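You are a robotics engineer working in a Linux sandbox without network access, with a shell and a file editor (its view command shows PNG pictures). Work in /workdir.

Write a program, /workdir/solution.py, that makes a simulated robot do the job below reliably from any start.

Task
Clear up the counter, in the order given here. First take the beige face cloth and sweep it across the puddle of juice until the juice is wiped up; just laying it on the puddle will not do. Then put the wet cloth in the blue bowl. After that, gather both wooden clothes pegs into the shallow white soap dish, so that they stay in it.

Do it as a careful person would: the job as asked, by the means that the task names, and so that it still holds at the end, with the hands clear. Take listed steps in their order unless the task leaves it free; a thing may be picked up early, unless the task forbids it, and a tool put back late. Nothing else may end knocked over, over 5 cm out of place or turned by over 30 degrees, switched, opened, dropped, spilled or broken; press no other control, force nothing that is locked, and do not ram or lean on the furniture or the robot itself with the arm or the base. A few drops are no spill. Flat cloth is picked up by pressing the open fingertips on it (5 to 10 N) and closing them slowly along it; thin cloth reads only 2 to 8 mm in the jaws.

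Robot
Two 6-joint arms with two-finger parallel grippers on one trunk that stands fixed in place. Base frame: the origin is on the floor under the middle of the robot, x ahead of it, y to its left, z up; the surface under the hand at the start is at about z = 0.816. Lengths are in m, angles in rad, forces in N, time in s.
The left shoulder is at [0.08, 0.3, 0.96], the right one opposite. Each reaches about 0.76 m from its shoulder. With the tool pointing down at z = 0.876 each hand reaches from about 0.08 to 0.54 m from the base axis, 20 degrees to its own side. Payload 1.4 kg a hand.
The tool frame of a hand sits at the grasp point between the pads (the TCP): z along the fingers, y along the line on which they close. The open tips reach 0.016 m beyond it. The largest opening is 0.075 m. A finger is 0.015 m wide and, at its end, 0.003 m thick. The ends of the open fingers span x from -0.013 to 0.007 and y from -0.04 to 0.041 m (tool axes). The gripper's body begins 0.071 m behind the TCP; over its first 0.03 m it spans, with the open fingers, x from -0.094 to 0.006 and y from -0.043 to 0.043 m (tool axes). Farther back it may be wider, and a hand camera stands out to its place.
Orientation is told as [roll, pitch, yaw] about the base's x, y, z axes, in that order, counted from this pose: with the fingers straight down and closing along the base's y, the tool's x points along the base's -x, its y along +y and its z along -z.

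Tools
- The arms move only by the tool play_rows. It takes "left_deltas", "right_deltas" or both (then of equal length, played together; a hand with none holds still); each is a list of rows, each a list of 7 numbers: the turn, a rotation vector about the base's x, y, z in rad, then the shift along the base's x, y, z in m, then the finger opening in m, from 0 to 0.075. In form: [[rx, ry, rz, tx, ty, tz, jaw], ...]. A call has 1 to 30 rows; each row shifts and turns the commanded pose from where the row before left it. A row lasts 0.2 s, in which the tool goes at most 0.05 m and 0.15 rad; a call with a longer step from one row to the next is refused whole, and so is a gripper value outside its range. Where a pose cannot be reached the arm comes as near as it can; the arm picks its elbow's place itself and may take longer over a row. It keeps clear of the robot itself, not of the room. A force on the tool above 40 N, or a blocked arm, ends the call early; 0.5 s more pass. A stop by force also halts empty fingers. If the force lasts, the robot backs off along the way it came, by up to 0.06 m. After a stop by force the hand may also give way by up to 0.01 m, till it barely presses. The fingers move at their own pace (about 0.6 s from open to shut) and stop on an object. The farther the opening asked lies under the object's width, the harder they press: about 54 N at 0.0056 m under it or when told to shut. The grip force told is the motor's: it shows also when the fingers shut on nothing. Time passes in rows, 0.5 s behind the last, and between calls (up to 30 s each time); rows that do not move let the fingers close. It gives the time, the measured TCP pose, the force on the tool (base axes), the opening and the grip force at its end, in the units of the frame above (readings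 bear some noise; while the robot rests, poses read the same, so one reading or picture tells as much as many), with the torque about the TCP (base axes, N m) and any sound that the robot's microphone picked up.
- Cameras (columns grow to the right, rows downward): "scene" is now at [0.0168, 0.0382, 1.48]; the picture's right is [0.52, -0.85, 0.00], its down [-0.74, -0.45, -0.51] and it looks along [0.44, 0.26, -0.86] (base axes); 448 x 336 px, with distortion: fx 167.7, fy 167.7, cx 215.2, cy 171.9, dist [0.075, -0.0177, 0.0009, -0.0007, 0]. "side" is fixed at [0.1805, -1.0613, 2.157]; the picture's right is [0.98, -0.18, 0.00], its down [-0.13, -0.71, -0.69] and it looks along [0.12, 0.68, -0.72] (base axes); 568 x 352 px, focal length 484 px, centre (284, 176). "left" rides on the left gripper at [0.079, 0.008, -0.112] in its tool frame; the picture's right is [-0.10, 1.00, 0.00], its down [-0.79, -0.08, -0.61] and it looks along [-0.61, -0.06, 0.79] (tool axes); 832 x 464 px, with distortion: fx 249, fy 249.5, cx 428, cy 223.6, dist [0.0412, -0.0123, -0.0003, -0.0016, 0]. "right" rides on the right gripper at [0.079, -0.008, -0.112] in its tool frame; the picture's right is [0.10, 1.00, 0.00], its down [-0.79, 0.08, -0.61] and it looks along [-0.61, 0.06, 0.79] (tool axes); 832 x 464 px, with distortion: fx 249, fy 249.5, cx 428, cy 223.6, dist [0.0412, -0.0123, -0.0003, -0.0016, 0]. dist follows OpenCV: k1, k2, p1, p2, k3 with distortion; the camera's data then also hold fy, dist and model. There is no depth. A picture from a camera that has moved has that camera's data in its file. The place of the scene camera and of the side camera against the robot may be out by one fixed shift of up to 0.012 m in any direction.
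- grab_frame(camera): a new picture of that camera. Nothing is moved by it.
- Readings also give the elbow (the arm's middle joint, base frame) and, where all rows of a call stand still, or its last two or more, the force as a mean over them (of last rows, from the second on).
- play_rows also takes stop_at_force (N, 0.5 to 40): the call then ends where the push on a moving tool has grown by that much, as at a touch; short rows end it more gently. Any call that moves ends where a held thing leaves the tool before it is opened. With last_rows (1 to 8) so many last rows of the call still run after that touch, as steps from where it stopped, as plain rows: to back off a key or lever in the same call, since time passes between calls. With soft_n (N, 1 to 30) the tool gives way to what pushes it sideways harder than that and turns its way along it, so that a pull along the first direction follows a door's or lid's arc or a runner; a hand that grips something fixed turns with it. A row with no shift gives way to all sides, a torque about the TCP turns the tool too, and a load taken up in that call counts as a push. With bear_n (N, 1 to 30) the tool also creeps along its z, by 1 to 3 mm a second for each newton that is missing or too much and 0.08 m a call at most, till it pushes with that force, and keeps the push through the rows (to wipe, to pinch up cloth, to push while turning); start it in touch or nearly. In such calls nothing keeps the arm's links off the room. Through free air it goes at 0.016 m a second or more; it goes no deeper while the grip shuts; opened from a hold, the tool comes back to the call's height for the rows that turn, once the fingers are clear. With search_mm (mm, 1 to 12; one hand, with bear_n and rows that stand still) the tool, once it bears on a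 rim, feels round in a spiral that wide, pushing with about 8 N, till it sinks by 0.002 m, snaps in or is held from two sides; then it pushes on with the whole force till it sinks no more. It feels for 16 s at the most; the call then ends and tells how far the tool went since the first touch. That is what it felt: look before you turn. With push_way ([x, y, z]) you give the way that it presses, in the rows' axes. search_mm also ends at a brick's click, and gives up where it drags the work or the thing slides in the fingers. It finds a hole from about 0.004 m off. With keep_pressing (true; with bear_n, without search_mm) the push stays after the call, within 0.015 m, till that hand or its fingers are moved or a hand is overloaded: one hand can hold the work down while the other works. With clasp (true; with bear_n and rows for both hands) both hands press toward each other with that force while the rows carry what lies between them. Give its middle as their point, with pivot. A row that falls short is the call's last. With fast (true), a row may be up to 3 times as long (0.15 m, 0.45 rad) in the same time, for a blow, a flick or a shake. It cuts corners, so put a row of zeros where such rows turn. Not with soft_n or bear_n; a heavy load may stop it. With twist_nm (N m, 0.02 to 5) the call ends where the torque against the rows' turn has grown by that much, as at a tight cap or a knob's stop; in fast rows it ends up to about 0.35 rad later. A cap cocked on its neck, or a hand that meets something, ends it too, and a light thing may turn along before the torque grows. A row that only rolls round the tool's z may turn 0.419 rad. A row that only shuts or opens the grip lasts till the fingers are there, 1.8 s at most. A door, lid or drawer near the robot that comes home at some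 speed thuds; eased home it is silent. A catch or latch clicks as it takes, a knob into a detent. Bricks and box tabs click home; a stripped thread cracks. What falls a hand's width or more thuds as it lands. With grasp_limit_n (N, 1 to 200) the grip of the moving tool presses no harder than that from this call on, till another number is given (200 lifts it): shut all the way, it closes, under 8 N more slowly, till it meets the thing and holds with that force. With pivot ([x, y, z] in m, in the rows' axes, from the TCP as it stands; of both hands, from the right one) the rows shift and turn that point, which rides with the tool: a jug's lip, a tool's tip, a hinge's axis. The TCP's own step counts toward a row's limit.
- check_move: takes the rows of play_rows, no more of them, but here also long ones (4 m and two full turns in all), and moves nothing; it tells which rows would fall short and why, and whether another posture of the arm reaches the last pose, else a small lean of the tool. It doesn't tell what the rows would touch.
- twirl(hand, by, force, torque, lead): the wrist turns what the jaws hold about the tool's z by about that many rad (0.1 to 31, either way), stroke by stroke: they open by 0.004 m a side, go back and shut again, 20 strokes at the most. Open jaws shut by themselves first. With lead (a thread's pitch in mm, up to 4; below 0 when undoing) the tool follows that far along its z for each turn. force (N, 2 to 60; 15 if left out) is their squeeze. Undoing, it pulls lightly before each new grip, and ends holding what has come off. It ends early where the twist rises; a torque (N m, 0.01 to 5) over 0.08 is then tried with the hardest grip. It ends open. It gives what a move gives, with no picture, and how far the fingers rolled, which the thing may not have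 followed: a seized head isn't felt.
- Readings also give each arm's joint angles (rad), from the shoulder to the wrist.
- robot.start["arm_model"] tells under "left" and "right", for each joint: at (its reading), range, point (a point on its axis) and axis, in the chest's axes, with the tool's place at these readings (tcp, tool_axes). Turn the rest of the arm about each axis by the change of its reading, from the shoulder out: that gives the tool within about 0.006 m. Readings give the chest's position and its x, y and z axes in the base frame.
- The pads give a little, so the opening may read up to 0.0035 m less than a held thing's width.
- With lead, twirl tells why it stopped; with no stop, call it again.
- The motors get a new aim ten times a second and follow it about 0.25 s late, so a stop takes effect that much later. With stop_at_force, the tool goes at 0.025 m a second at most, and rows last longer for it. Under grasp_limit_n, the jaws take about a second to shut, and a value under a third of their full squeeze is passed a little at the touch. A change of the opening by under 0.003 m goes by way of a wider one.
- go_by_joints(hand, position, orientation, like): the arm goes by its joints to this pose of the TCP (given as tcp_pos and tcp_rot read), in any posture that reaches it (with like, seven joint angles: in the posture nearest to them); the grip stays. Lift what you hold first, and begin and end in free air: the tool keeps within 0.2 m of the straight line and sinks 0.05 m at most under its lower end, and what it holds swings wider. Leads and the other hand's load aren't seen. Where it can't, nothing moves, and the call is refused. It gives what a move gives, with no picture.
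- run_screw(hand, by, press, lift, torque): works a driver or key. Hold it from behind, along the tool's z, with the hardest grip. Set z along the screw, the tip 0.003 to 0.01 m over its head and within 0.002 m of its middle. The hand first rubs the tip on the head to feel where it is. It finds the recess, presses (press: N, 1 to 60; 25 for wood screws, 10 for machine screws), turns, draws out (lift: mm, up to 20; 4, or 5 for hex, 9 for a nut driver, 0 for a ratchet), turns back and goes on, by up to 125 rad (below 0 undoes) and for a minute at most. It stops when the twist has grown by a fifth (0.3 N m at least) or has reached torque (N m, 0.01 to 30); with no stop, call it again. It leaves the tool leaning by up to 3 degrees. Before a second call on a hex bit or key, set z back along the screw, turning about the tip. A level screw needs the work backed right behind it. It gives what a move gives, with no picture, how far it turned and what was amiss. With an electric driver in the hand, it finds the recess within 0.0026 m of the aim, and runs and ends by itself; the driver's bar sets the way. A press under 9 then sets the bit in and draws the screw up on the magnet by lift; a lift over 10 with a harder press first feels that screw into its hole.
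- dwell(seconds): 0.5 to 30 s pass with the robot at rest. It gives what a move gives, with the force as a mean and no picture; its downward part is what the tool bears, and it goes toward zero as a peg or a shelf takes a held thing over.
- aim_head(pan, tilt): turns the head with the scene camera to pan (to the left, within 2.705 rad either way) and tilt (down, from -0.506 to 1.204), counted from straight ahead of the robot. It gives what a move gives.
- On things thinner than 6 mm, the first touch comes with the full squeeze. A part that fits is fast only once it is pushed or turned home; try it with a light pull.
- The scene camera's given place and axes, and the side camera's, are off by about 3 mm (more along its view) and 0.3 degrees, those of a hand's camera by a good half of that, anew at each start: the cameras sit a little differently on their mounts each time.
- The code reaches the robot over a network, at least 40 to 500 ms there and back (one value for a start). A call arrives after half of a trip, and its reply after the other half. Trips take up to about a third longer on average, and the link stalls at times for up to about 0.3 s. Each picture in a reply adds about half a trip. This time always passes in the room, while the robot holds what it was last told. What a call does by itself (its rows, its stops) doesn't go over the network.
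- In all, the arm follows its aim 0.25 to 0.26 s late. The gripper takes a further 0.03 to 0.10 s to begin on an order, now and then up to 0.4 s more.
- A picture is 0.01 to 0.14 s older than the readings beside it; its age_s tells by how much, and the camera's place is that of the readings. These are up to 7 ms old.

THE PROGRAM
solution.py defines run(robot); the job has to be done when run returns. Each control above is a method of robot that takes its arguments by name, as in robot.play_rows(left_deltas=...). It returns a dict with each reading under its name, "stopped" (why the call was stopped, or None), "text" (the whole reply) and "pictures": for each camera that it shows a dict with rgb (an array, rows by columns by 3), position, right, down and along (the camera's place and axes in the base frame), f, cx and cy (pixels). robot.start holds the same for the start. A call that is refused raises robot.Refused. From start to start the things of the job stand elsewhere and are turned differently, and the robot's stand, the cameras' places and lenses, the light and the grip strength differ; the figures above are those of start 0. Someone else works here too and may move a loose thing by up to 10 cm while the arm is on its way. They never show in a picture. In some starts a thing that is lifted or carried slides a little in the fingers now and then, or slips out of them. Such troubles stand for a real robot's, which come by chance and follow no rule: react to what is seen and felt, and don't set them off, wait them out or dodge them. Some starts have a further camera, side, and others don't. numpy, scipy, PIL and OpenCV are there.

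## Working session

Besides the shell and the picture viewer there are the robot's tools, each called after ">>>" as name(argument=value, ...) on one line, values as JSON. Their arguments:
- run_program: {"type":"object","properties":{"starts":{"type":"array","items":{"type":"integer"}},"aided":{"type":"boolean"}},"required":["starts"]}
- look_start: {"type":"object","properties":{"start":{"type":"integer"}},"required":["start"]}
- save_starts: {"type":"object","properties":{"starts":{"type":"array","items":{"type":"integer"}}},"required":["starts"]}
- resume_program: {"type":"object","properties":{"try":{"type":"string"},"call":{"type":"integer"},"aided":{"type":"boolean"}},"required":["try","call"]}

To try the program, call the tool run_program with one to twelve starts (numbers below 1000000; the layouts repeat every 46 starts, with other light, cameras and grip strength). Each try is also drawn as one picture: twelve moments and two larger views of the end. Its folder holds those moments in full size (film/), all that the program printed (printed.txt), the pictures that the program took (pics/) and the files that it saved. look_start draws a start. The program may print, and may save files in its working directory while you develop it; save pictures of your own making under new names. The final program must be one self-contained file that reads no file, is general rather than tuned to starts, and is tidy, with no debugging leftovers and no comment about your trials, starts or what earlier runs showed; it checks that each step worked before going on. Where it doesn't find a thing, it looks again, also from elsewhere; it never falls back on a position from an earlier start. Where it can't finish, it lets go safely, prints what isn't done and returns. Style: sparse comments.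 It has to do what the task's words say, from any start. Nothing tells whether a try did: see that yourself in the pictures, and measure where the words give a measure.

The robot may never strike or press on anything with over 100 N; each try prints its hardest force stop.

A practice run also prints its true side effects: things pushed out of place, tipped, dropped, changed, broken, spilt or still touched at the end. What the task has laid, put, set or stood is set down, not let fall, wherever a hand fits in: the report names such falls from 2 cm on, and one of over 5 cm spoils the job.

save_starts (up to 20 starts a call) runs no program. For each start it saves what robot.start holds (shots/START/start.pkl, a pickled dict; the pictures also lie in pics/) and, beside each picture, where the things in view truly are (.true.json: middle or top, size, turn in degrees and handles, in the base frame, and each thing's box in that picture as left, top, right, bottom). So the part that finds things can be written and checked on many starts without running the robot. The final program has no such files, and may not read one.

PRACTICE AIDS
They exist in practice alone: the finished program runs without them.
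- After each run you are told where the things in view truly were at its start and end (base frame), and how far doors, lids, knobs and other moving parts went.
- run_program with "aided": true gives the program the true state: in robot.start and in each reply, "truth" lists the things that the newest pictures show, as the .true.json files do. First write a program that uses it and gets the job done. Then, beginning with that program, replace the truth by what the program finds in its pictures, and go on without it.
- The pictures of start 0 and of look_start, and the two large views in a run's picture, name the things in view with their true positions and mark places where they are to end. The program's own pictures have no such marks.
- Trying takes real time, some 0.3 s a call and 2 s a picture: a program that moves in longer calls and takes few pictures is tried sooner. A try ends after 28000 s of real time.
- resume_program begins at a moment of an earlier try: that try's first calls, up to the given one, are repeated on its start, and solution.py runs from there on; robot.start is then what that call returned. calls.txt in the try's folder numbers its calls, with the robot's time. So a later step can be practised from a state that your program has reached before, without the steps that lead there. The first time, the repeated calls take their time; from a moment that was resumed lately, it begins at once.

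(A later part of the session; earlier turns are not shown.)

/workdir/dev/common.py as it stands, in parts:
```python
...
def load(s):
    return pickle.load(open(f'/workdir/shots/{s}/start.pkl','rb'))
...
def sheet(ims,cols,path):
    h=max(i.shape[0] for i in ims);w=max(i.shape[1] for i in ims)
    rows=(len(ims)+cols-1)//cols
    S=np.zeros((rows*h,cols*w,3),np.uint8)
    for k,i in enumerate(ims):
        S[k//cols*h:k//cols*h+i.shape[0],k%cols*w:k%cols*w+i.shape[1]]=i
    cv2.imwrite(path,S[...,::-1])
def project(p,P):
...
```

View /workdir/runs/004_start0/film.png

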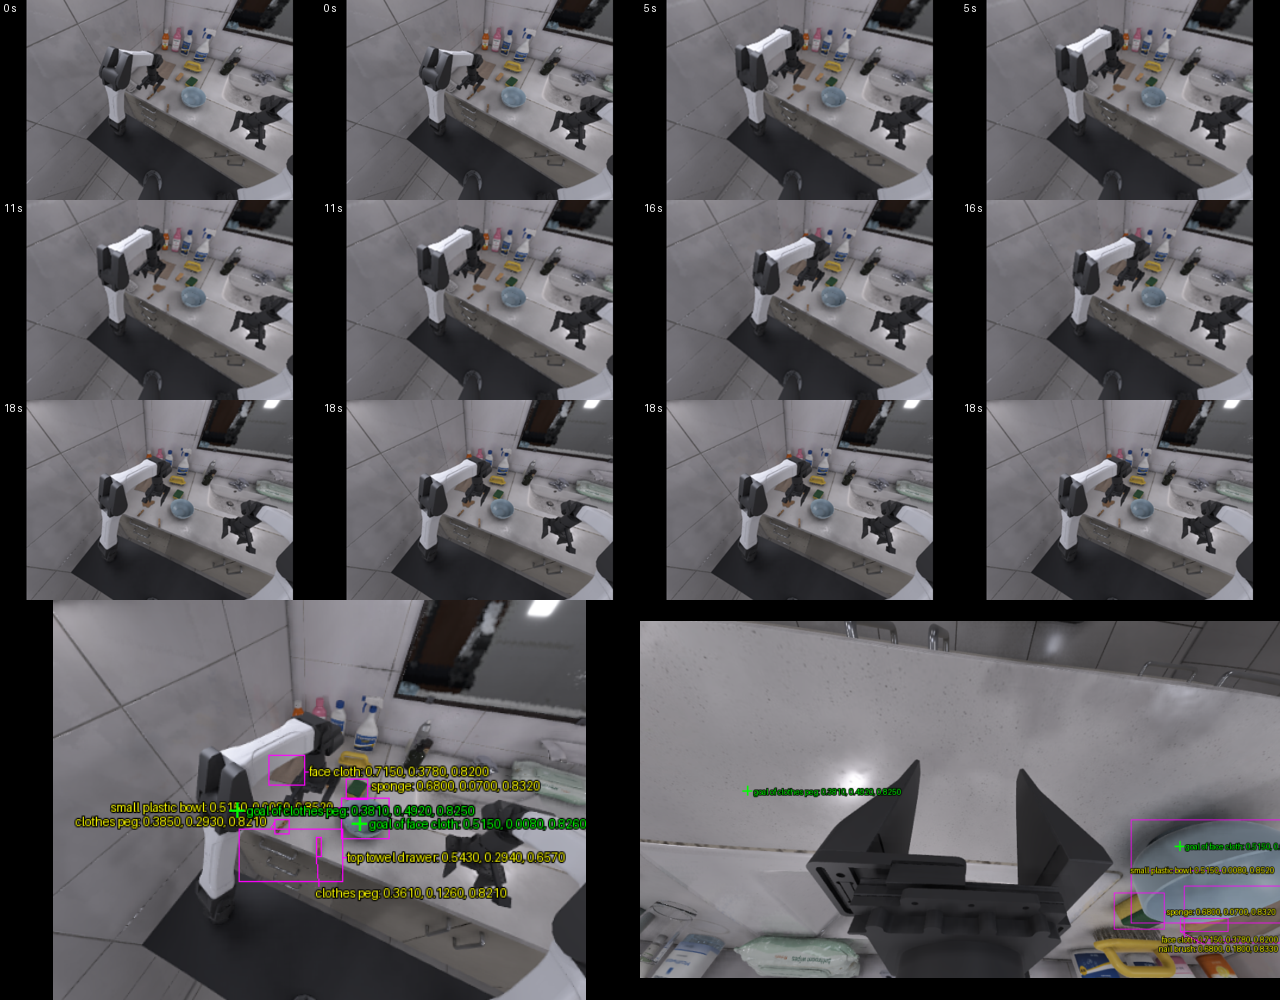

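```bash
cd /workdir/dev; cat > campose.py <<'E'
from common import *
from scipy.spatial.transform import Rotation as Rot
from scipy.optimize import least_squares
def corners(t):
    if 'corners' in t: return None
    if 'size' not in t: return None
    s=np.array(t['size'])/2
    c=np.array([[a,b,d] for a in(-1,1) for b in(-1,1) for d in(-1,1)])*s
    return Rot.from_euler('z',t['yaw'],degrees=True).apply(c)+t['centre']
def moved(p,x):
    q=dict(p);r=Rot.from_rotvec(x[:3])
    for k in('right','down','along'): q[k]=r.apply(p[k])
    q['position']=np.array(p['position'])+x[3:]
    return q
def fit(p,things):
    T=[t for t in things if 'box' in t and t['name'] in('clothes peg','nail brush','face cloth','soap dish')]
    def f(x):
        q=moved(p,x);out=[]
        for t in T:
            c=corners(t)
            w=1
            if c is None: c=np.array(t['corners']);w=.5
            if t['name']=='soap dish': w=.1
            uv=project(q,c);b=np.r_[uv.min(0),uv.max(0)]
            out+=list(w*(b-t['box']))
        return np.r_[out,x[3:]*10]
    r=least_squares(f,np.zeros(6),loss='soft_l1')
    return r.x,np.abs(r.fun).mean(),len(T)
if __name__=='__main__':
  np.set_printoptions(precision=1,suppress=True,linewidth=200)
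  for s in range(0,30):
    p=load(s)['pictures']['left'];th=json.load(open(f'/workdir/shots/{s}/pics/000_left.true.json'))['things']
    x,e,n=fit(p,th)
    d=load(s);arm=np.array(d['left_tcp_pos'])-p['position']
    tcp=x[3:]+Rot.from_rotvec(x[:3]).apply(arm)-arm
    print(s,n,'rot',np.degrees(x[:3]),'cam shift',x[3:]*1e3,'tcp shift',tcp*1e3,round(e,2))
E
python3 campose.py
```

```text
0 5 rot [ -0.9 -10.3  -0.4] cam shift [-34.5   1.4 -10.3] tcp shift [-15.2  -0.8   5.2] 4.91
1 5 rot [-0.4 -0.4 -2.8] cam shift [-4.5  2.5  2.6] tcp shift [-4.2 -2.   3.3] 5.81
2 4 rot [ -2.7 -10.4   3.2] cam shift [-35.6   0.1 -30.5] tcp shift [-16.2   0.1 -13.7] 4.67
3 5 rot [-0.5 -2.3  1.6] cam shift [-9.  -2.1 -1.5] tcp shift [-4.2 -0.8  1.9] 4.84
4 5 rot [-0.9  1.5  0.2] cam shift [2.  1.3 5. ] tcp shift [-1.  -0.3  3.1] 5.2
5 5 rot [-0.2 -2.6 -0.1] cam shift [-4.  -0.7 -3.1] tcp shift [ 1.1 -1.2  0.7] 4.0
6 4 rot [-1.2 -6.3 -1.3] cam shift [-17.7   4.9 -10.1] tcp shift [-5.9  0.7 -0.7] 3.37
7 3 rot [  2.5 -14.1  14.5] cam shift [-56.6 -51.  -33.6] tcp shift [-32.4 -23.  -10.7] 4.74
8 3 rot [-0.3  1.1 -0.3] cam shift [-2.4  0.7  6.8] tcp shift [-4.7 -0.3  5.3] 0.83
9 4 rot [ -1.2 -10.1   1.6] cam shift [-25.1   6.1 -15.6] tcp shift [-6.1  6.3  0.1] 4.65
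10 4 rot [  4.1 -10.1   2.8] cam shift [-31.4 -16.5  -4. ] tcp shift [-12.6  -4.6  11.8] 4.74
11 2 rot [ 6.1 21.8  2.3] cam shift [ 70.8 -23.5  30.4] tcp shift [23.  -7.9  9.1] 0.54
12 5 rot [  3.5 -14.   -5.1] cam shift [-36.    3.  -30.3] tcp shift [-11.5   1.4  -8.7] 5.94
13 3 rot [0.5 3.  0.6] cam shift [ 5.  -3.6  8.2] tcp shift [-0.9 -1.9  4. ] 0.79
14 4 rot [ 2.5  1.  -0.3] cam shift [-3.2 -4.5  7. ] tcp shift [-5.2  0.1  5.4] 1.53
15 5 rot [-1.2  2.4  1.1] cam shift [6.1 1.9 1.6] tcp shift [ 1.4  1.1 -1.6] 5.01
16 5 rot [ 0.9 -0.7  6.9] cam shift [ -4.8 -15.4  -3.2] tcp shift [-3.1 -4.1 -2.3] 5.75
17 3 rot [ 0.1 -0.6  1.5] cam shift [-6.9 -3.3 -1.9] tcp shift [-5.5 -1.  -1.1] 0.83
18 4 rot [  0.4 -11.3   2.9] cam shift [-34.1  -9.7 -19.5] tcp shift [-12.9  -4.4  -1.6] 4.68
19 3 rot [0.7 2.8 0.7] cam shift [ 3.2 -3.2  6.8] tcp shift [-2.3 -0.8  3. ] 0.49
20 4 rot [ 0.9 -6.4  1.9] cam shift [-20.1  -6.8 -12.2] tcp shift [-7.8 -2.3 -2.7] 4.31
21 3 rot [ 2.8  0.5 -3.4] cam shift [-1.7 -4.   3.7] tcp shift [-3.2 -3.   2.5] 4.28
22 4 rot [ -0.9 -10.1   3.2] cam shift [-28.2  -3.8 -13.3] tcp shift [-8.8 -0.5  2.2] 1.74
23 3 rot [-0.6 -9.1  1.8] cam shift [-30.3  -1.3 -25.8] tcp shift [-13.2   0.5 -11.4] 1.94
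24 3 rot [-1.7  1.8 -2.5] cam shift [3.3 7.6 2.8] tcp shift [-0.8  0.7  0.8] 0.49
25 4 rot [ -1.9 -10.7   1.5] cam shift [-35.7  -4.  -21.6] tcp shift [-15.8  -5.2  -4.9] 4.64
26 3 rot [-1.2 -2.2  3.7] cam shift [-15.2  -7.9  -8. ] tcp shift [-10.3  -4.9  -4.7] 0.78
27 3 rot [-3.9  2.  -1.9] cam shift [ 5.1 11.1  0.7] tcp shift [ 0.6  0.7 -1.1] 0.76
28 3 rot [ 0.6 -2.4 -0.6] cam shift [-7.7 -0.  -4.6] tcp shift [-3.1  0.3 -1.3] 1.76
29 3 rot [ 0.6  0.8 -4. ] cam shift [2.3 3.4 5.6] tcp shift [ 0.1 -0.9  4.5] 1.13
```

```bash
cd /workdir/dev; python3 -c "
from common import *
from kin import *
ims=[]
cands=[]
for s in range(52):
    d=load(s);p=d['pictures']['side']
    for h in('left','right'):
        t=np.array(d[h+'_tcp_pos']);uv=project(p,t+[0,0,.1])
        if 70<uv[0]<498 and 70<uv[1]<282:
            v=t-p['position'];dist=np.linalg.norm(v)
            cands.append((abs(v[1])/dist*p['f']/dist,s,h))
cands.sort(reverse=True)
for _,s,h in cands[:6]:
    d=load(s);p=d['pictures']['side'];t=np.array(d[h+'_tcp_pos']);uv=project(p,t+[0,0,.1]).astype(int)
    im=p['rgb'][uv[1]-70:uv[1]+70,uv[0]-70:uv[0]+70]
    im=cv2.resize((255*(im/255.)**.6).astype(np.uint8),None,fx=4,fy=4,interpolation=cv2.INTER_CUBIC)
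    for P in (t,d['pictures'][h]['position'],d['pictures'][h]['position']+[0,0,.02],d['pictures'][h]['position']+[-.02,0,0]):
        q=(project(p,P)-uv+70+.5)*4
        cv2.circle(im,tuple(q.astype(int)),3,(255,0,0),-1)
    ims.append(im);print(s,h,p['position'])
sheet(ims,3,'a.png')
"

```

```text
1 left [ 0.7454 -0.5918  1.4489]
7 left [ 0.6666 -0.62    1.5019]
50 left [ 0.7567 -0.5591  1.4948]
29 left [ 0.6538 -0.5801  1.5572]
36 left [ 0.8317 -0.58    1.4668]
2 left [ 0.8572 -0.5563  1.4563]
```

View /workdir/dev/a.png

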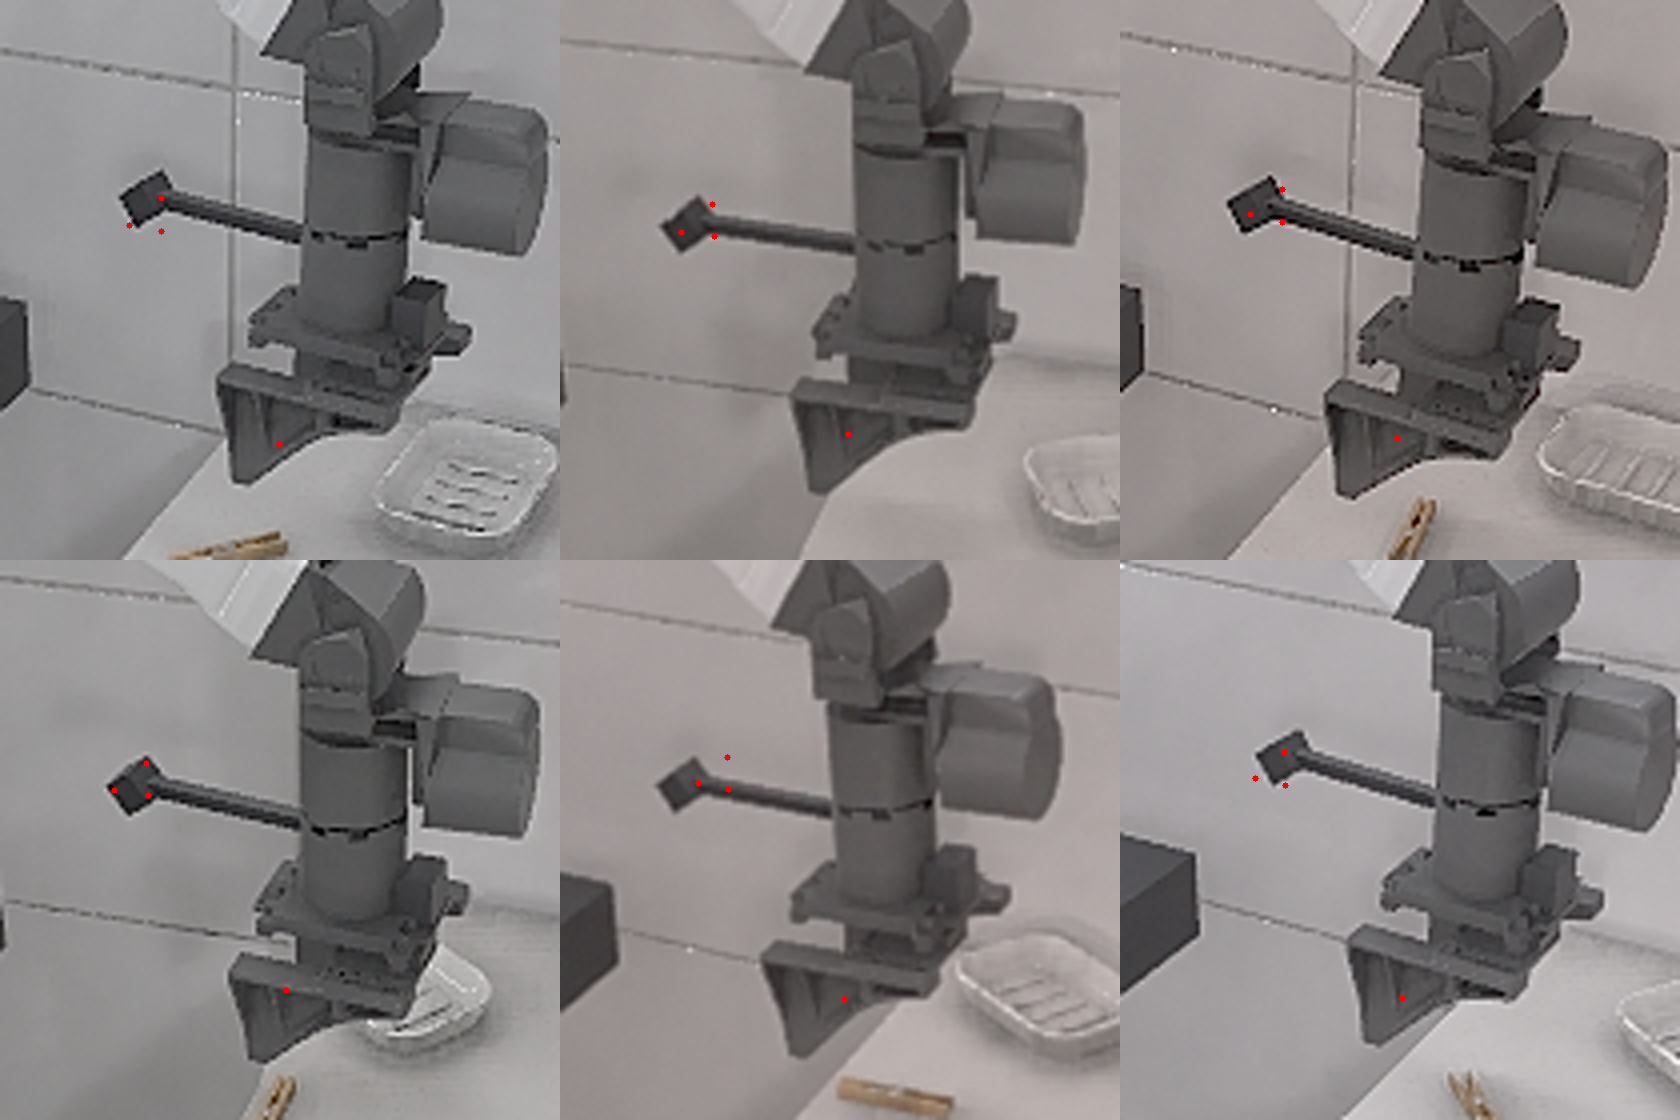

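```bash
cd /workdir; cat > dev/lib0.py <<'E'
import numpy as np, pickle, time
from scipy.spatial.transform import Rotation as Rot
DOWN=np.diag([-1.,1.,-1.])
LOG=[]
def tool(yaw=0,lean=0,roll=0):
    return Rot.from_euler('z',yaw).as_matrix()@Rot.from_euler('y',-lean).as_matrix()@Rot.from_euler('z',roll).as_matrix()@DOWN
def rad(p): return np.arctan2(p[1]-.3,p[0]-.06)
class H:
    def __init__(s,robot):
        s.robot=robot;s.r=robot.start;s.jaw=float(min(.075,s.r['left_opening']));s.truth=robot.start.get('truth')
    @property
    def pos(s): return np.array(s.r['left_tcp_pos'])
    @property
    def R(s): return Rot.from_euler('xyz',s.r['left_tcp_rot']).as_matrix()@DOWN
    def play(s,rows,tag='',**k):
        r=s.robot.play_rows(left_deltas=[[float(v) for v in x] for x in rows],**k);s.r=r;s.jaw=rows[-1][6]
        extra=[l for l in r['text'].split('\n') if not l.startswith(('time_s','left_','right_','chest','head','left joints'))]
        print(tag,r['time_s'],r['left_tcp_pos'],r['left_tcp_rot'],'F',r['left_wrist_force'],'T',r['left_wrist_torque'],'jaw',r['left_opening'],r['left_finger_force'],r['stopped'],extra)
        LOG.append((tag,r));return r
    def move(s,p,R=None,jaw=None,step=.03,tag='move',still=0,**k):
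        jaw=s.jaw if jaw is None else jaw
        d=np.array(p)-s.pos;w=np.zeros(3) if R is None else Rot.from_matrix(R@s.R.T).as_rotvec()
        n=int(max(1,np.ceil(np.linalg.norm(d)/step),np.ceil(np.linalg.norm(w)/.12)))
        rows=[[*(w/n),*(d/n),jaw]]*n+[[0]*6+[jaw]]*still
        for i in range(0,len(rows),30):
            r=s.play(rows[i:i+30],tag,**k)
            if r['stopped']: break
        return r
    def pic(s,*cams):
        for c in cams:
            r=s.robot.grab_frame(camera=c);LOG.append(('grab',r))
            if r.get('truth'):
                s.truth=r['truth']
                for t in r['truth']:
                    if t['name']=='face cloth' and c==cams[-1]: print('   cloth',t['centre'],t['corners'],t['top_z'])
    def get(s,n): return [t for t in s.truth if t['name']==n]
def save(): pickle.dump(LOG,open('log.pkl','wb'))
E
cat > dev/e1.py <<'E'
def run(robot):
    try: go(robot)
    finally: save()
def go(robot):
    h=H(robot);D=np.radians
    c=np.array(h.get('face cloth')[0]['centre']);b=np.array(h.get('small plastic bowl')[0]['centre'])
    pud=c+[-.215,-.09,0]
    g=np.array([min(c[0]-.045,.69),c[1]-.01,.835])
    R=tool(0,D(38))
    h.move([.45,.3,.98],tool(0,D(20)));h.pic('left')
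    h.move([g[0]-.02,g[1],.92],R,jaw=.06);h.pic('left')
    h.move([g[0],g[1],.855],R);h.pic('left','side')
    h.move([g[0],g[1],.81],step=.004,stop_at_force=4,tag='touch');h.pic('left')
    h.play([[0]*6+[.06]]*5,'bear',bear_n=8,push_way=[0,0,-1])
    h.play([[0]*6+[j] for j in np.linspace(.056,0,15)]+[[0]*7]*2,'close',bear_n=8,push_way=[0,0,-1]);h.pic('left','side')
    h.move(h.pos+[-.02,0,.06],step=.015);h.pic('left','side')
    h.move([.6,g[1],1.04],tool(0,D(38)),step=.02);h.pic('left','side','scene')
    h.move([pud[0]+.03,pud[1],1.06],tool(rad(pud),D(35)),step=.02);h.pic('left','side','scene')
    h.move([pud[0]+.03,pud[1],.93],tool(rad(pud),D(25)),step=.02);h.pic('left','side')
    h.move([pud[0]+.03,pud[1],.86],tool(rad(pud),D(20)),step=.02);h.pic('left','side')
    h.move([pud[0]+.03,pud[1],.81],step=.004,stop_at_force=4,tag='touch');h.pic('left','side')
    h.play([[0,0,0,-.01,0,0,0]]*7,'wipe',bear_n=4,push_way=[0,0,-1]);h.pic('left','side')
    h.move(h.pos+[0,0,.22],tool(rad(pud),D(35)),step=.02);h.pic('left','side','scene')
E
cat dev/lib0.py dev/e1.py > solution.py
```

```text
(no output)
```

>>> run_program(starts=[1], aided=true)

```text
start 1: the program ran to its end; ended at 41 s after 40 calls; force stops 0; side effects: flannel is still touched; picture: runs/005_start1/film.png
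truly, at the start (base frame, m): face cloth middle [0.715, 0.278, 0.82]; small plastic bowl middle [0.52, 0.0, 0.852], turned -90.0 degrees; clothes peg middle [0.388, 0.258, 0.821], turned -134.0 degrees; soap dish middle [0.496, 0.372, 0.828], turned -92.0 degrees; clothes peg middle [0.388, 0.013, 0.821], turned 23.0 degrees; top towel drawer middle [0.543, 0.194, 0.657], slid to 0.0 (shut 0.0, open 0.4); nail brush middle [0.68, 0.08, 0.833], turned -5.0 degrees; sponge middle [0.68, -0.03, 0.832]; left cupboard door middle [0.359, -0.291, 0.443], turned to 0.0 degrees (shut 0.0, open 95.0)
truly, at the end (base frame, m): face cloth middle [0.479, 0.182, 0.959]; small plastic bowl middle [0.52, 0.0, 0.852], turned -90.0 degrees; clothes peg middle [0.388, 0.258, 0.821], turned -134.0 degrees; soap dish middle [0.496, 0.372, 0.828], turned -92.0 degrees; clothes peg middle [0.388, 0.013, 0.821], turned 23.0 degrees; nail brush middle [0.68, 0.08, 0.833], turned -5.0 degrees; sponge middle [0.68, -0.03, 0.832]; top towel drawer middle [0.543, 0.194, 0.657], slid to 0.0 (shut 0.0, open 0.4); left cupboard door middle [0.359, -0.291, 0.443], turned to 0.0 degrees (shut 0.0, open 95.0)
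truly, parts that move: top towel drawer slides from 0 (shut) to 400 (open) mm: 0 at the start, 0 to 0 on the way, 0 at the end; left cupboard door turns from 0 (shut) to 95 (open) degrees: 0 at the start, 0 to 0 on the way, 0 at the end; shower gel bottle flip lid turns from 0 (shut) to 150 (open) degrees: -0 at the start, -0 to -0 on the way, -0 at the end; conditioner bottle flip lid turns from 0 (shut) to 150 (open) degrees: -0 at the start, -0 to -0 on the way, -0 at the end; cream cleaner flip lid turns from 0 (shut) to 150 (open) degrees: -0 at the start, -0 to -0 on the way, -0 at the end; spray bottle trigger turns from 0 (shut) to 20 (open) degrees: -0 at the start, -0 to -0 on the way, -0 at the end; second towel drawer slides from 0 (shut) to 400 (open) mm: 0 at the start, 0 to 0 on the way, 0 at the end
.08, -0.04] jaw 0.0029 58.0 None []
   cloth [0.747, 0.281, 0.821] [[0.861, 0.186, 0.819], [0.829, 0.403, 0.819], [0.619, 0.351, 0.819], [0.674, 0.176, 0.819]] 0.845
move 24.0 [0.6753, 0.2622, 0.8397] [-0.003, -0.766, 0.002] F [5.9, -0.3, 1.1] T [0.01, -0.07, -0.05] jaw 0.0029 57.3 None []
   cloth [0.717, 0.282, 0.822] [[0.83, 0.199, 0.819], [0.816, 0.387, 0.819], [0.599, 0.372, 0.819], [0.656, 0.166, 0.819]] 0.849
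move 27.1 [0.5791, 0.2669, 1.0117] [0.009, -0.551, -0.007] F [-10.2, 1.3, -5.8] T [0.0, -0.11, -0.05] jaw 0.0029 58.0 None []
   cloth [0.603, 0.265, 0.926] [[0.619, 0.329, 0.879], [0.556, 0.33, 0.901], [0.547, 0.217, 0.953], [0.641, 0.188, 0.932]] 0.997
move 29.3 [0.5321, 0.1921, 1.0585] [0.0, -0.595, -0.224] F [-0.7, 1.2, -3.4] T [-0.04, -0.03, 0.12] jaw 0.0029 58.4 None []
   cloth [0.547, 0.19, 0.968] [[0.593, 0.246, 0.929], [0.536, 0.266, 0.951], [0.491, 0.151, 0.999], [0.53, 0.11, 0.959]] 1.043
move 31.6 [0.5272, 0.1876, 0.9455] [-0.002, -0.47, -0.25] F [-2.4, 0.1, 1.6] T [0.08, 0.03, 0.14] jaw 0.0029 58.2 None []
   cloth [0.542, 0.177, 0.861] [[0.619, 0.204, 0.819], [0.5, 0.239, 0.827], [0.482, 0.143, 0.894], [0.545, 0.095, 0.851]] 0.93
move 33.5 [0.5318, 0.1879, 0.8609] [-0.002, -0.358, -0.251] F [-11.3, 1.5, 0.7] T [0.01, -0.07, 0.16] jaw 0.0029 58.2 None []
   cloth [0.539, 0.172, 0.832] [[0.618, 0.205, 0.821], [0.49, 0.231, 0.819], [0.476, 0.146, 0.847], [0.6, 0.111, 0.823]] 0.877
touch 35.2 [0.5348, 0.1865, 0.8581] [-0.002, -0.368, -0.25] F [0.3, -0.8, 0.1] T [0.01, 0.03, 0.05] jaw 0.0029 58.0 stopped in row 4 (left hand): the force on the tool changed by as much as was asked; the commanded pose now lies on the row's line, as far along as the tool got ["stopped in row 4 (left hand): the force on the tool changed by as much as was asked; the commanded pose now lies on the row's line, as far along as the tool got"]
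   cloth [0.54, 0.172, 0.831] [[0.618, 0.205, 0.821], [0.49, 0.231, 0.819], [0.482, 0.138, 0.832], [0.6, 0.111, 0.823]] 0.878
wipe 37.5 [0.4829, 0.1849, 0.8473] [0.0, -0.436, -0.248] F [7.1, -1.4, 2.0] T [-0.06, 0.07, 0.01] jaw 0.0029 58.3 None []
   cloth [0.509, 0.174, 0.829] [[0.583, 0.224, 0.833], [0.459, 0.233, 0.819], [0.447, 0.132, 0.835], [0.552, 0.1, 0.836]] 0.865
move 40.8 [0.4648, 0.1881, 1.0511] [-0.002, -0.531, -0.249] F [-2.9, 1.6, -2.4] T [-0.01, -0.09, 0.0] jaw 0.0029 58.4 None []
   cloth [0.479, 0.182, 0.959] [[0.533, 0.21, 0.892], [0.476, 0.251, 0.935], [0.416, 0.16, 0.987], [0.462, 0.101, 0.949]] 1.036
```

```bash
cd /workdir; cut -c1-260 runs/005_start1/printed.txt | head -24; cat > dev/sh.py <<'E'
import sys,glob
from common import *
run,cam=sys.argv[1],sys.argv[2]
fs=sorted(glob.glob(f'/workdir/runs/{run}*/pics/*_{cam}.png'))
if len(sys.argv)>5:
    a,b=map(int,sys.argv[5].split(':'));fs=fs[a:b]
sc=float(sys.argv[3]) if len(sys.argv)>3 else 1
cols=int(sys.argv[4]) if len(sys.argv)>4 else 3
ims=[]
for f in fs:
    im=cv2.imread(f)[...,::-1].copy()
    if cam in('left','right'): im=im[::-1,::-1].copy()
    im=cv2.resize(im,None,fx=sc,fy=sc,interpolation=cv2.INTER_AREA if sc<1 else cv2.INTER_CUBIC)
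    cv2.putText(im,os.path.basename(f)[:3],(5,20),0,.6,(255,255,0),2);ims.append(im)
sheet(ims,cols,f'/workdir/dev/{cam}.png');print(len(fs))
E
cd dev; python3 sh.py 005 side 1 3; python3 sh.py 005 left .6 3
```

```text
move 1.4 [0.4493, 0.299, 0.9734] [-0.006, -0.323, 0.0] F [2.6, -1.2, -1.4] T [0.01, 0.05, 0.05] jaw 0.0751 0.0 None []
   cloth [0.715, 0.278, 0.82] [[0.833, 0.182, 0.819], [0.817, 0.39, 0.819], [0.598, 0.377, 0.819], [0.615, 0.162, 0.819]] 0.832
move 3.6 [0.6479, 0.2742, 0.9297] [-0.002, -0.688, 0.002] F [-13.8, 0.8, -2.5] T [-0.01, -0.01, -0.05] jaw 0.0602 0.1 None []
   cloth [0.715, 0.278, 0.82] [[0.833, 0.182, 0.819], [0.817, 0.39, 0.819], [0.598, 0.377, 0.819], [0.615, 0.162, 0.819]] 0.832
move 4.9 [0.671, 0.265, 0.8563] [0.007, -0.663, -0.002] F [-12.6, 2.3, 0.5] T [0.02, 0.08, -0.11] jaw 0.0602 0.0 None []
   cloth [0.715, 0.278, 0.82] [[0.833, 0.182, 0.819], [0.817, 0.39, 0.819], [0.598, 0.377, 0.819], [0.615, 0.162, 0.819]] 0.832
touch 6.6 [0.672, 0.2649, 0.8543] [0.005, -0.665, 0.0] F [-8.4, 1.4, -0.6] T [0.03, -0.06, -0.02] jaw 0.0602 0.0 stopped in row 4 (left hand): the force on the tool changed by as much as was asked; the commanded pose now lies on the row's line, as far along as
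   cloth [0.715, 0.278, 0.82] [[0.833, 0.182, 0.819], [0.817, 0.39, 0.819], [0.598, 0.377, 0.819], [0.615, 0.162, 0.819]] 0.832
bear 8.3 [0.6753, 0.2641, 0.8487] [0.006, -0.677, -0.002] F [-6.2, 0.2, 1.2] T [0.02, 0.12, -0.02] jaw 0.0602 0.0 None []
close 22.1 [0.7148, 0.2604, 0.8353] [-0.016, -0.869, 0.012] F [-6.0, 0.0, 10.6] T [0.03, 0.08, -0.04] jaw 0.0029 58.0 None []
   cloth [0.747, 0.281, 0.821] [[0.861, 0.186, 0.819], [0.829, 0.403, 0.819], [0.619, 0.351, 0.819], [0.674, 0.176, 0.819]] 0.845
move 24.0 [0.6753, 0.2622, 0.8397] [-0.003, -0.766, 0.002] F [5.9, -0.3, 1.1] T [0.01, -0.07, -0.05] jaw 0.0029 57.3 None []
   cloth [0.717, 0.282, 0.822] [[0.83, 0.199, 0.819], [0.816, 0.387, 0.819], [0.599, 0.372, 0.819], [0.656, 0.166, 0.819]] 0.849
move 27.1 [0.5791, 0.2669, 1.0117] [0.009, -0.551, -0.007] F [-10.2, 1.3, -5.8] T [0.0, -0.11, -0.05] jaw 0.0029 58.0 None []
   cloth [0.603, 0.265, 0.926] [[0.619, 0.329, 0.879], [0.556, 0.33, 0.901], [0.547, 0.217, 0.953], [0.641, 0.188, 0.932]] 0.997
move 29.3 [0.5321, 0.1921, 1.0585] [0.0, -0.595, -0.224] F [-0.7, 1.2, -3.4] T [-0.04, -0.03, 0.12] jaw 0.0029 58.4 None []
   cloth [0.547, 0.19, 0.968] [[0.593, 0.246, 0.929], [0.536, 0.266, 0.951], [0.491, 0.151, 0.999], [0.53, 0.11, 0.959]] 1.043
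move 31.6 [0.5272, 0.1876, 0.9455] [-0.002, -0.47, -0.25] F [-2.4, 0.1, 1.6] T [0.08, 0.03, 0.14] jaw 0.0029 58.2 None []
   cloth [0.542, 0.177, 0.861] [[0.619, 0.204, 0.819], [0.5, 0.239, 0.827], [0.482, 0.143, 0.894], [0.545, 0.095, 0.851]] 0.93
move 33.5 [0.5318, 0.1879, 0.8609] [-0.002, -0.358, -0.251] F [-11.3, 1.5, 0.7] T [0.01, -0.07, 0.16] jaw 0.0029 58.2 None []
   cloth [0.539, 0.172, 0.832] [[0.618, 0.205, 0.821], [0.49, 0.231, 0.819], [0.476, 0.146, 0.847], [0.6, 0.111, 0.823]] 0.877
touch 35.2 [0.5348, 0.1865, 0.8581] [-0.002, -0.368, -0.25] F [0.3, -0.8, 0.1] T [0.01, 0.03, 0.05] jaw 0.0029 58.0 stopped in row 4 (left hand): the force on the tool changed by as much as was asked; the commanded pose now lies on the row's line, as far along
   cloth [0.54, 0.172, 0.831] [[0.618, 0.205, 0.821], [0.49, 0.231, 0.819], [0.482, 0.138, 0.832], [0.6, 0.111, 0.823]] 0.878
wipe 37.5 [0.4829, 0.1849, 0.8473] [0.0, -0.436, -0.248] F [7.1, -1.4, 2.0] T [-0.06, 0.07, 0.01] jaw 0.0029 58.3 None []
11
14
```

View /workdir/dev/side.png

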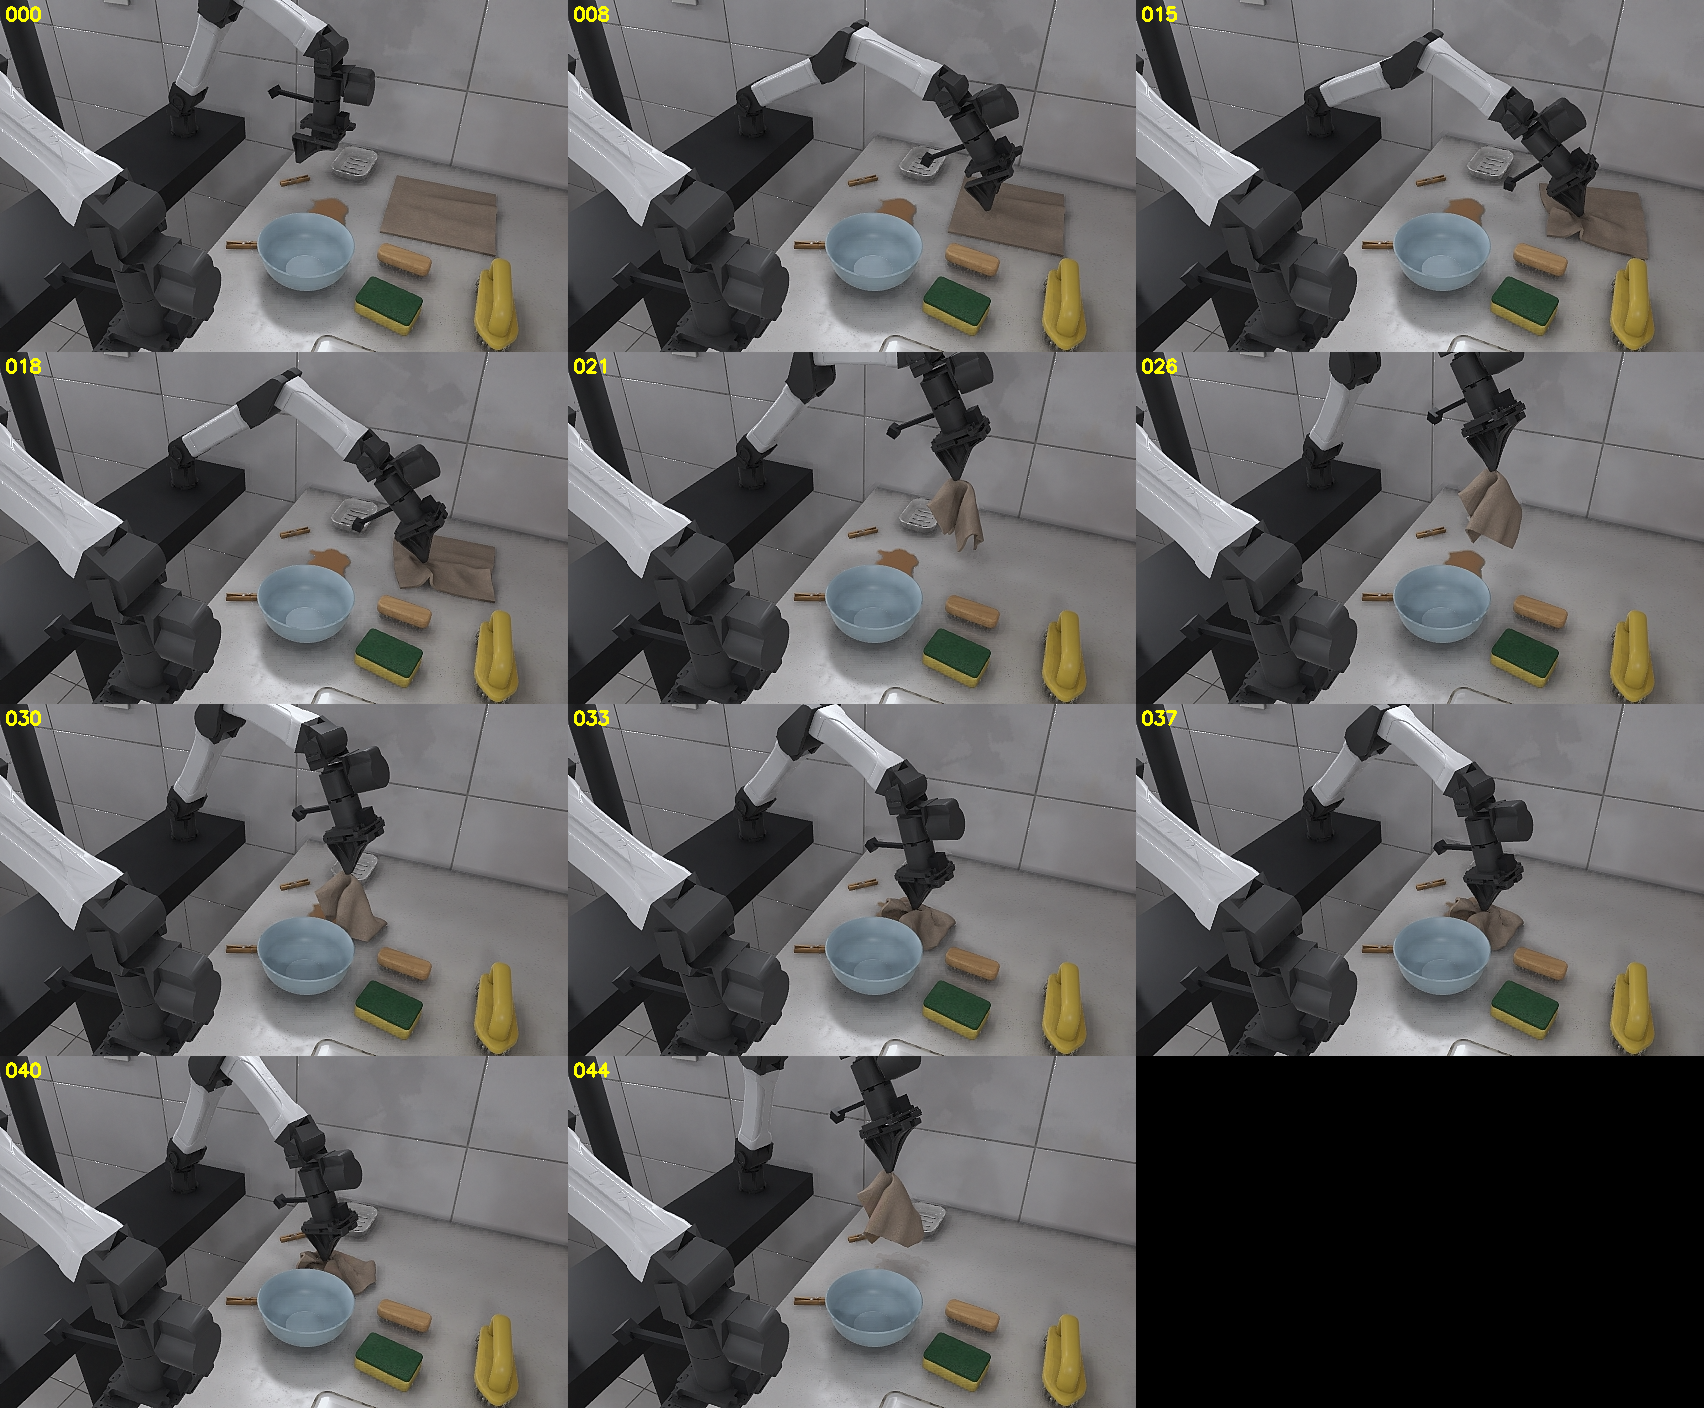

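View /workdir/dev/left.png

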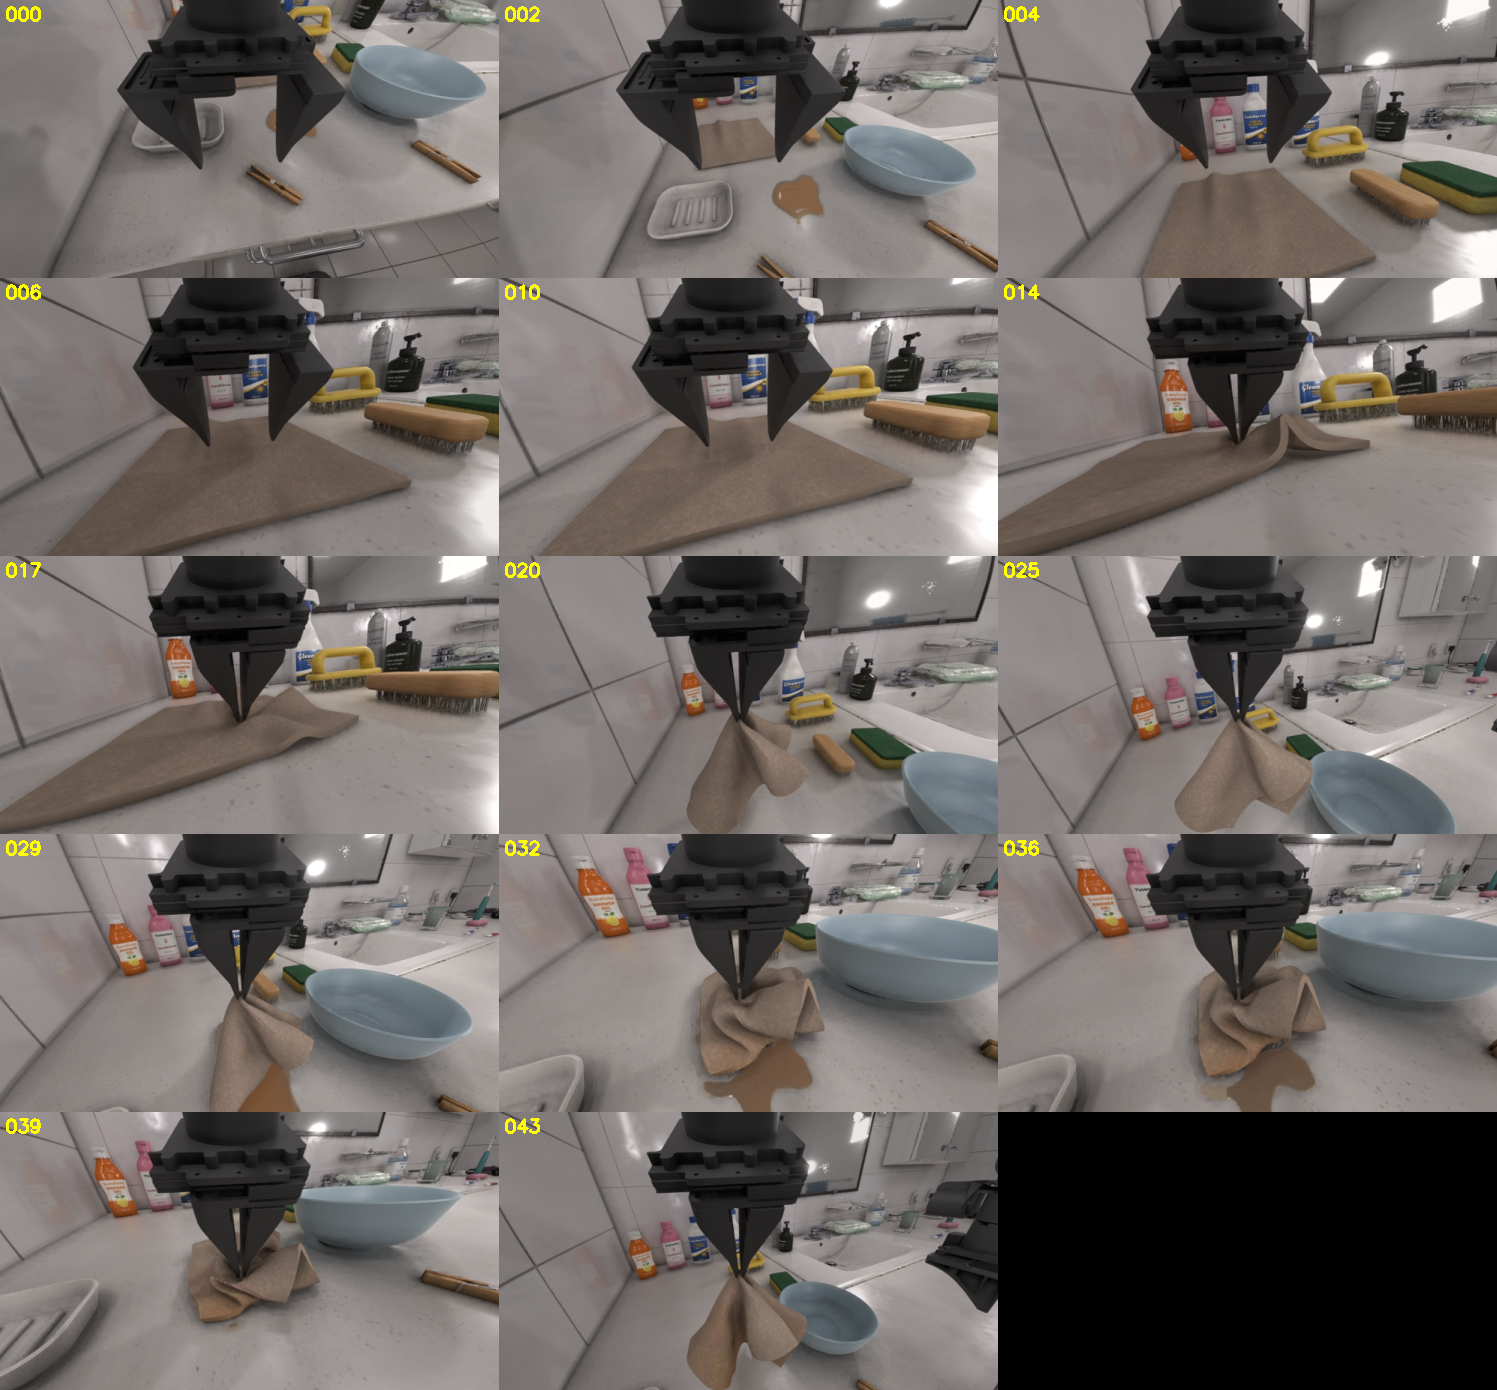

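```bash
cd /workdir; cat > dev/e2.py <<'E'
def run(robot):
    try: go(robot)
    finally: save()
def go(robot):
    h=H(robot);D=np.radians;h.jaw=0
    b=np.array([.52,0,.816])
    h.move([.52,.3,1.06],tool(0,D(32)),step=.02);h.pic('left','side','scene')
    h.move([b[0],b[1],1.075],tool(rad(b),D(45)),step=.02,still=3);h.pic('left','side','scene')
    h.move([b[0],b[1],1.0],tool(rad(b),D(38)),step=.012);h.pic('left','side')
    h.move([b[0],b[1],.94],tool(rad(b),D(30)),step=.012);h.pic('left','side')
    h.move([b[0],b[1],.885],tool(rad(b),D(27)),step=.012);h.pic('left','side')
    h.play([[0]*6+[.03]]*2,'open');h.pic('left','side')
    h.move([b[0]-.02,b[1]+.015,1.0],tool(rad(b),D(30)),step=.02);h.pic('left','side','scene')
    h.move([.42,.2,.98],tool(0,D(5)),step=.03,jaw=.075);h.pic('left','side','scene')
E
cat dev/lib0.py dev/e2.py > solution.py; tail -4 runs/005_start1/calls.txt
```

```text
37 40.8 s play_rows
38 40.8 s grab_frame
39 41.0 s grab_frame
40 41.1 s grab_frame
```

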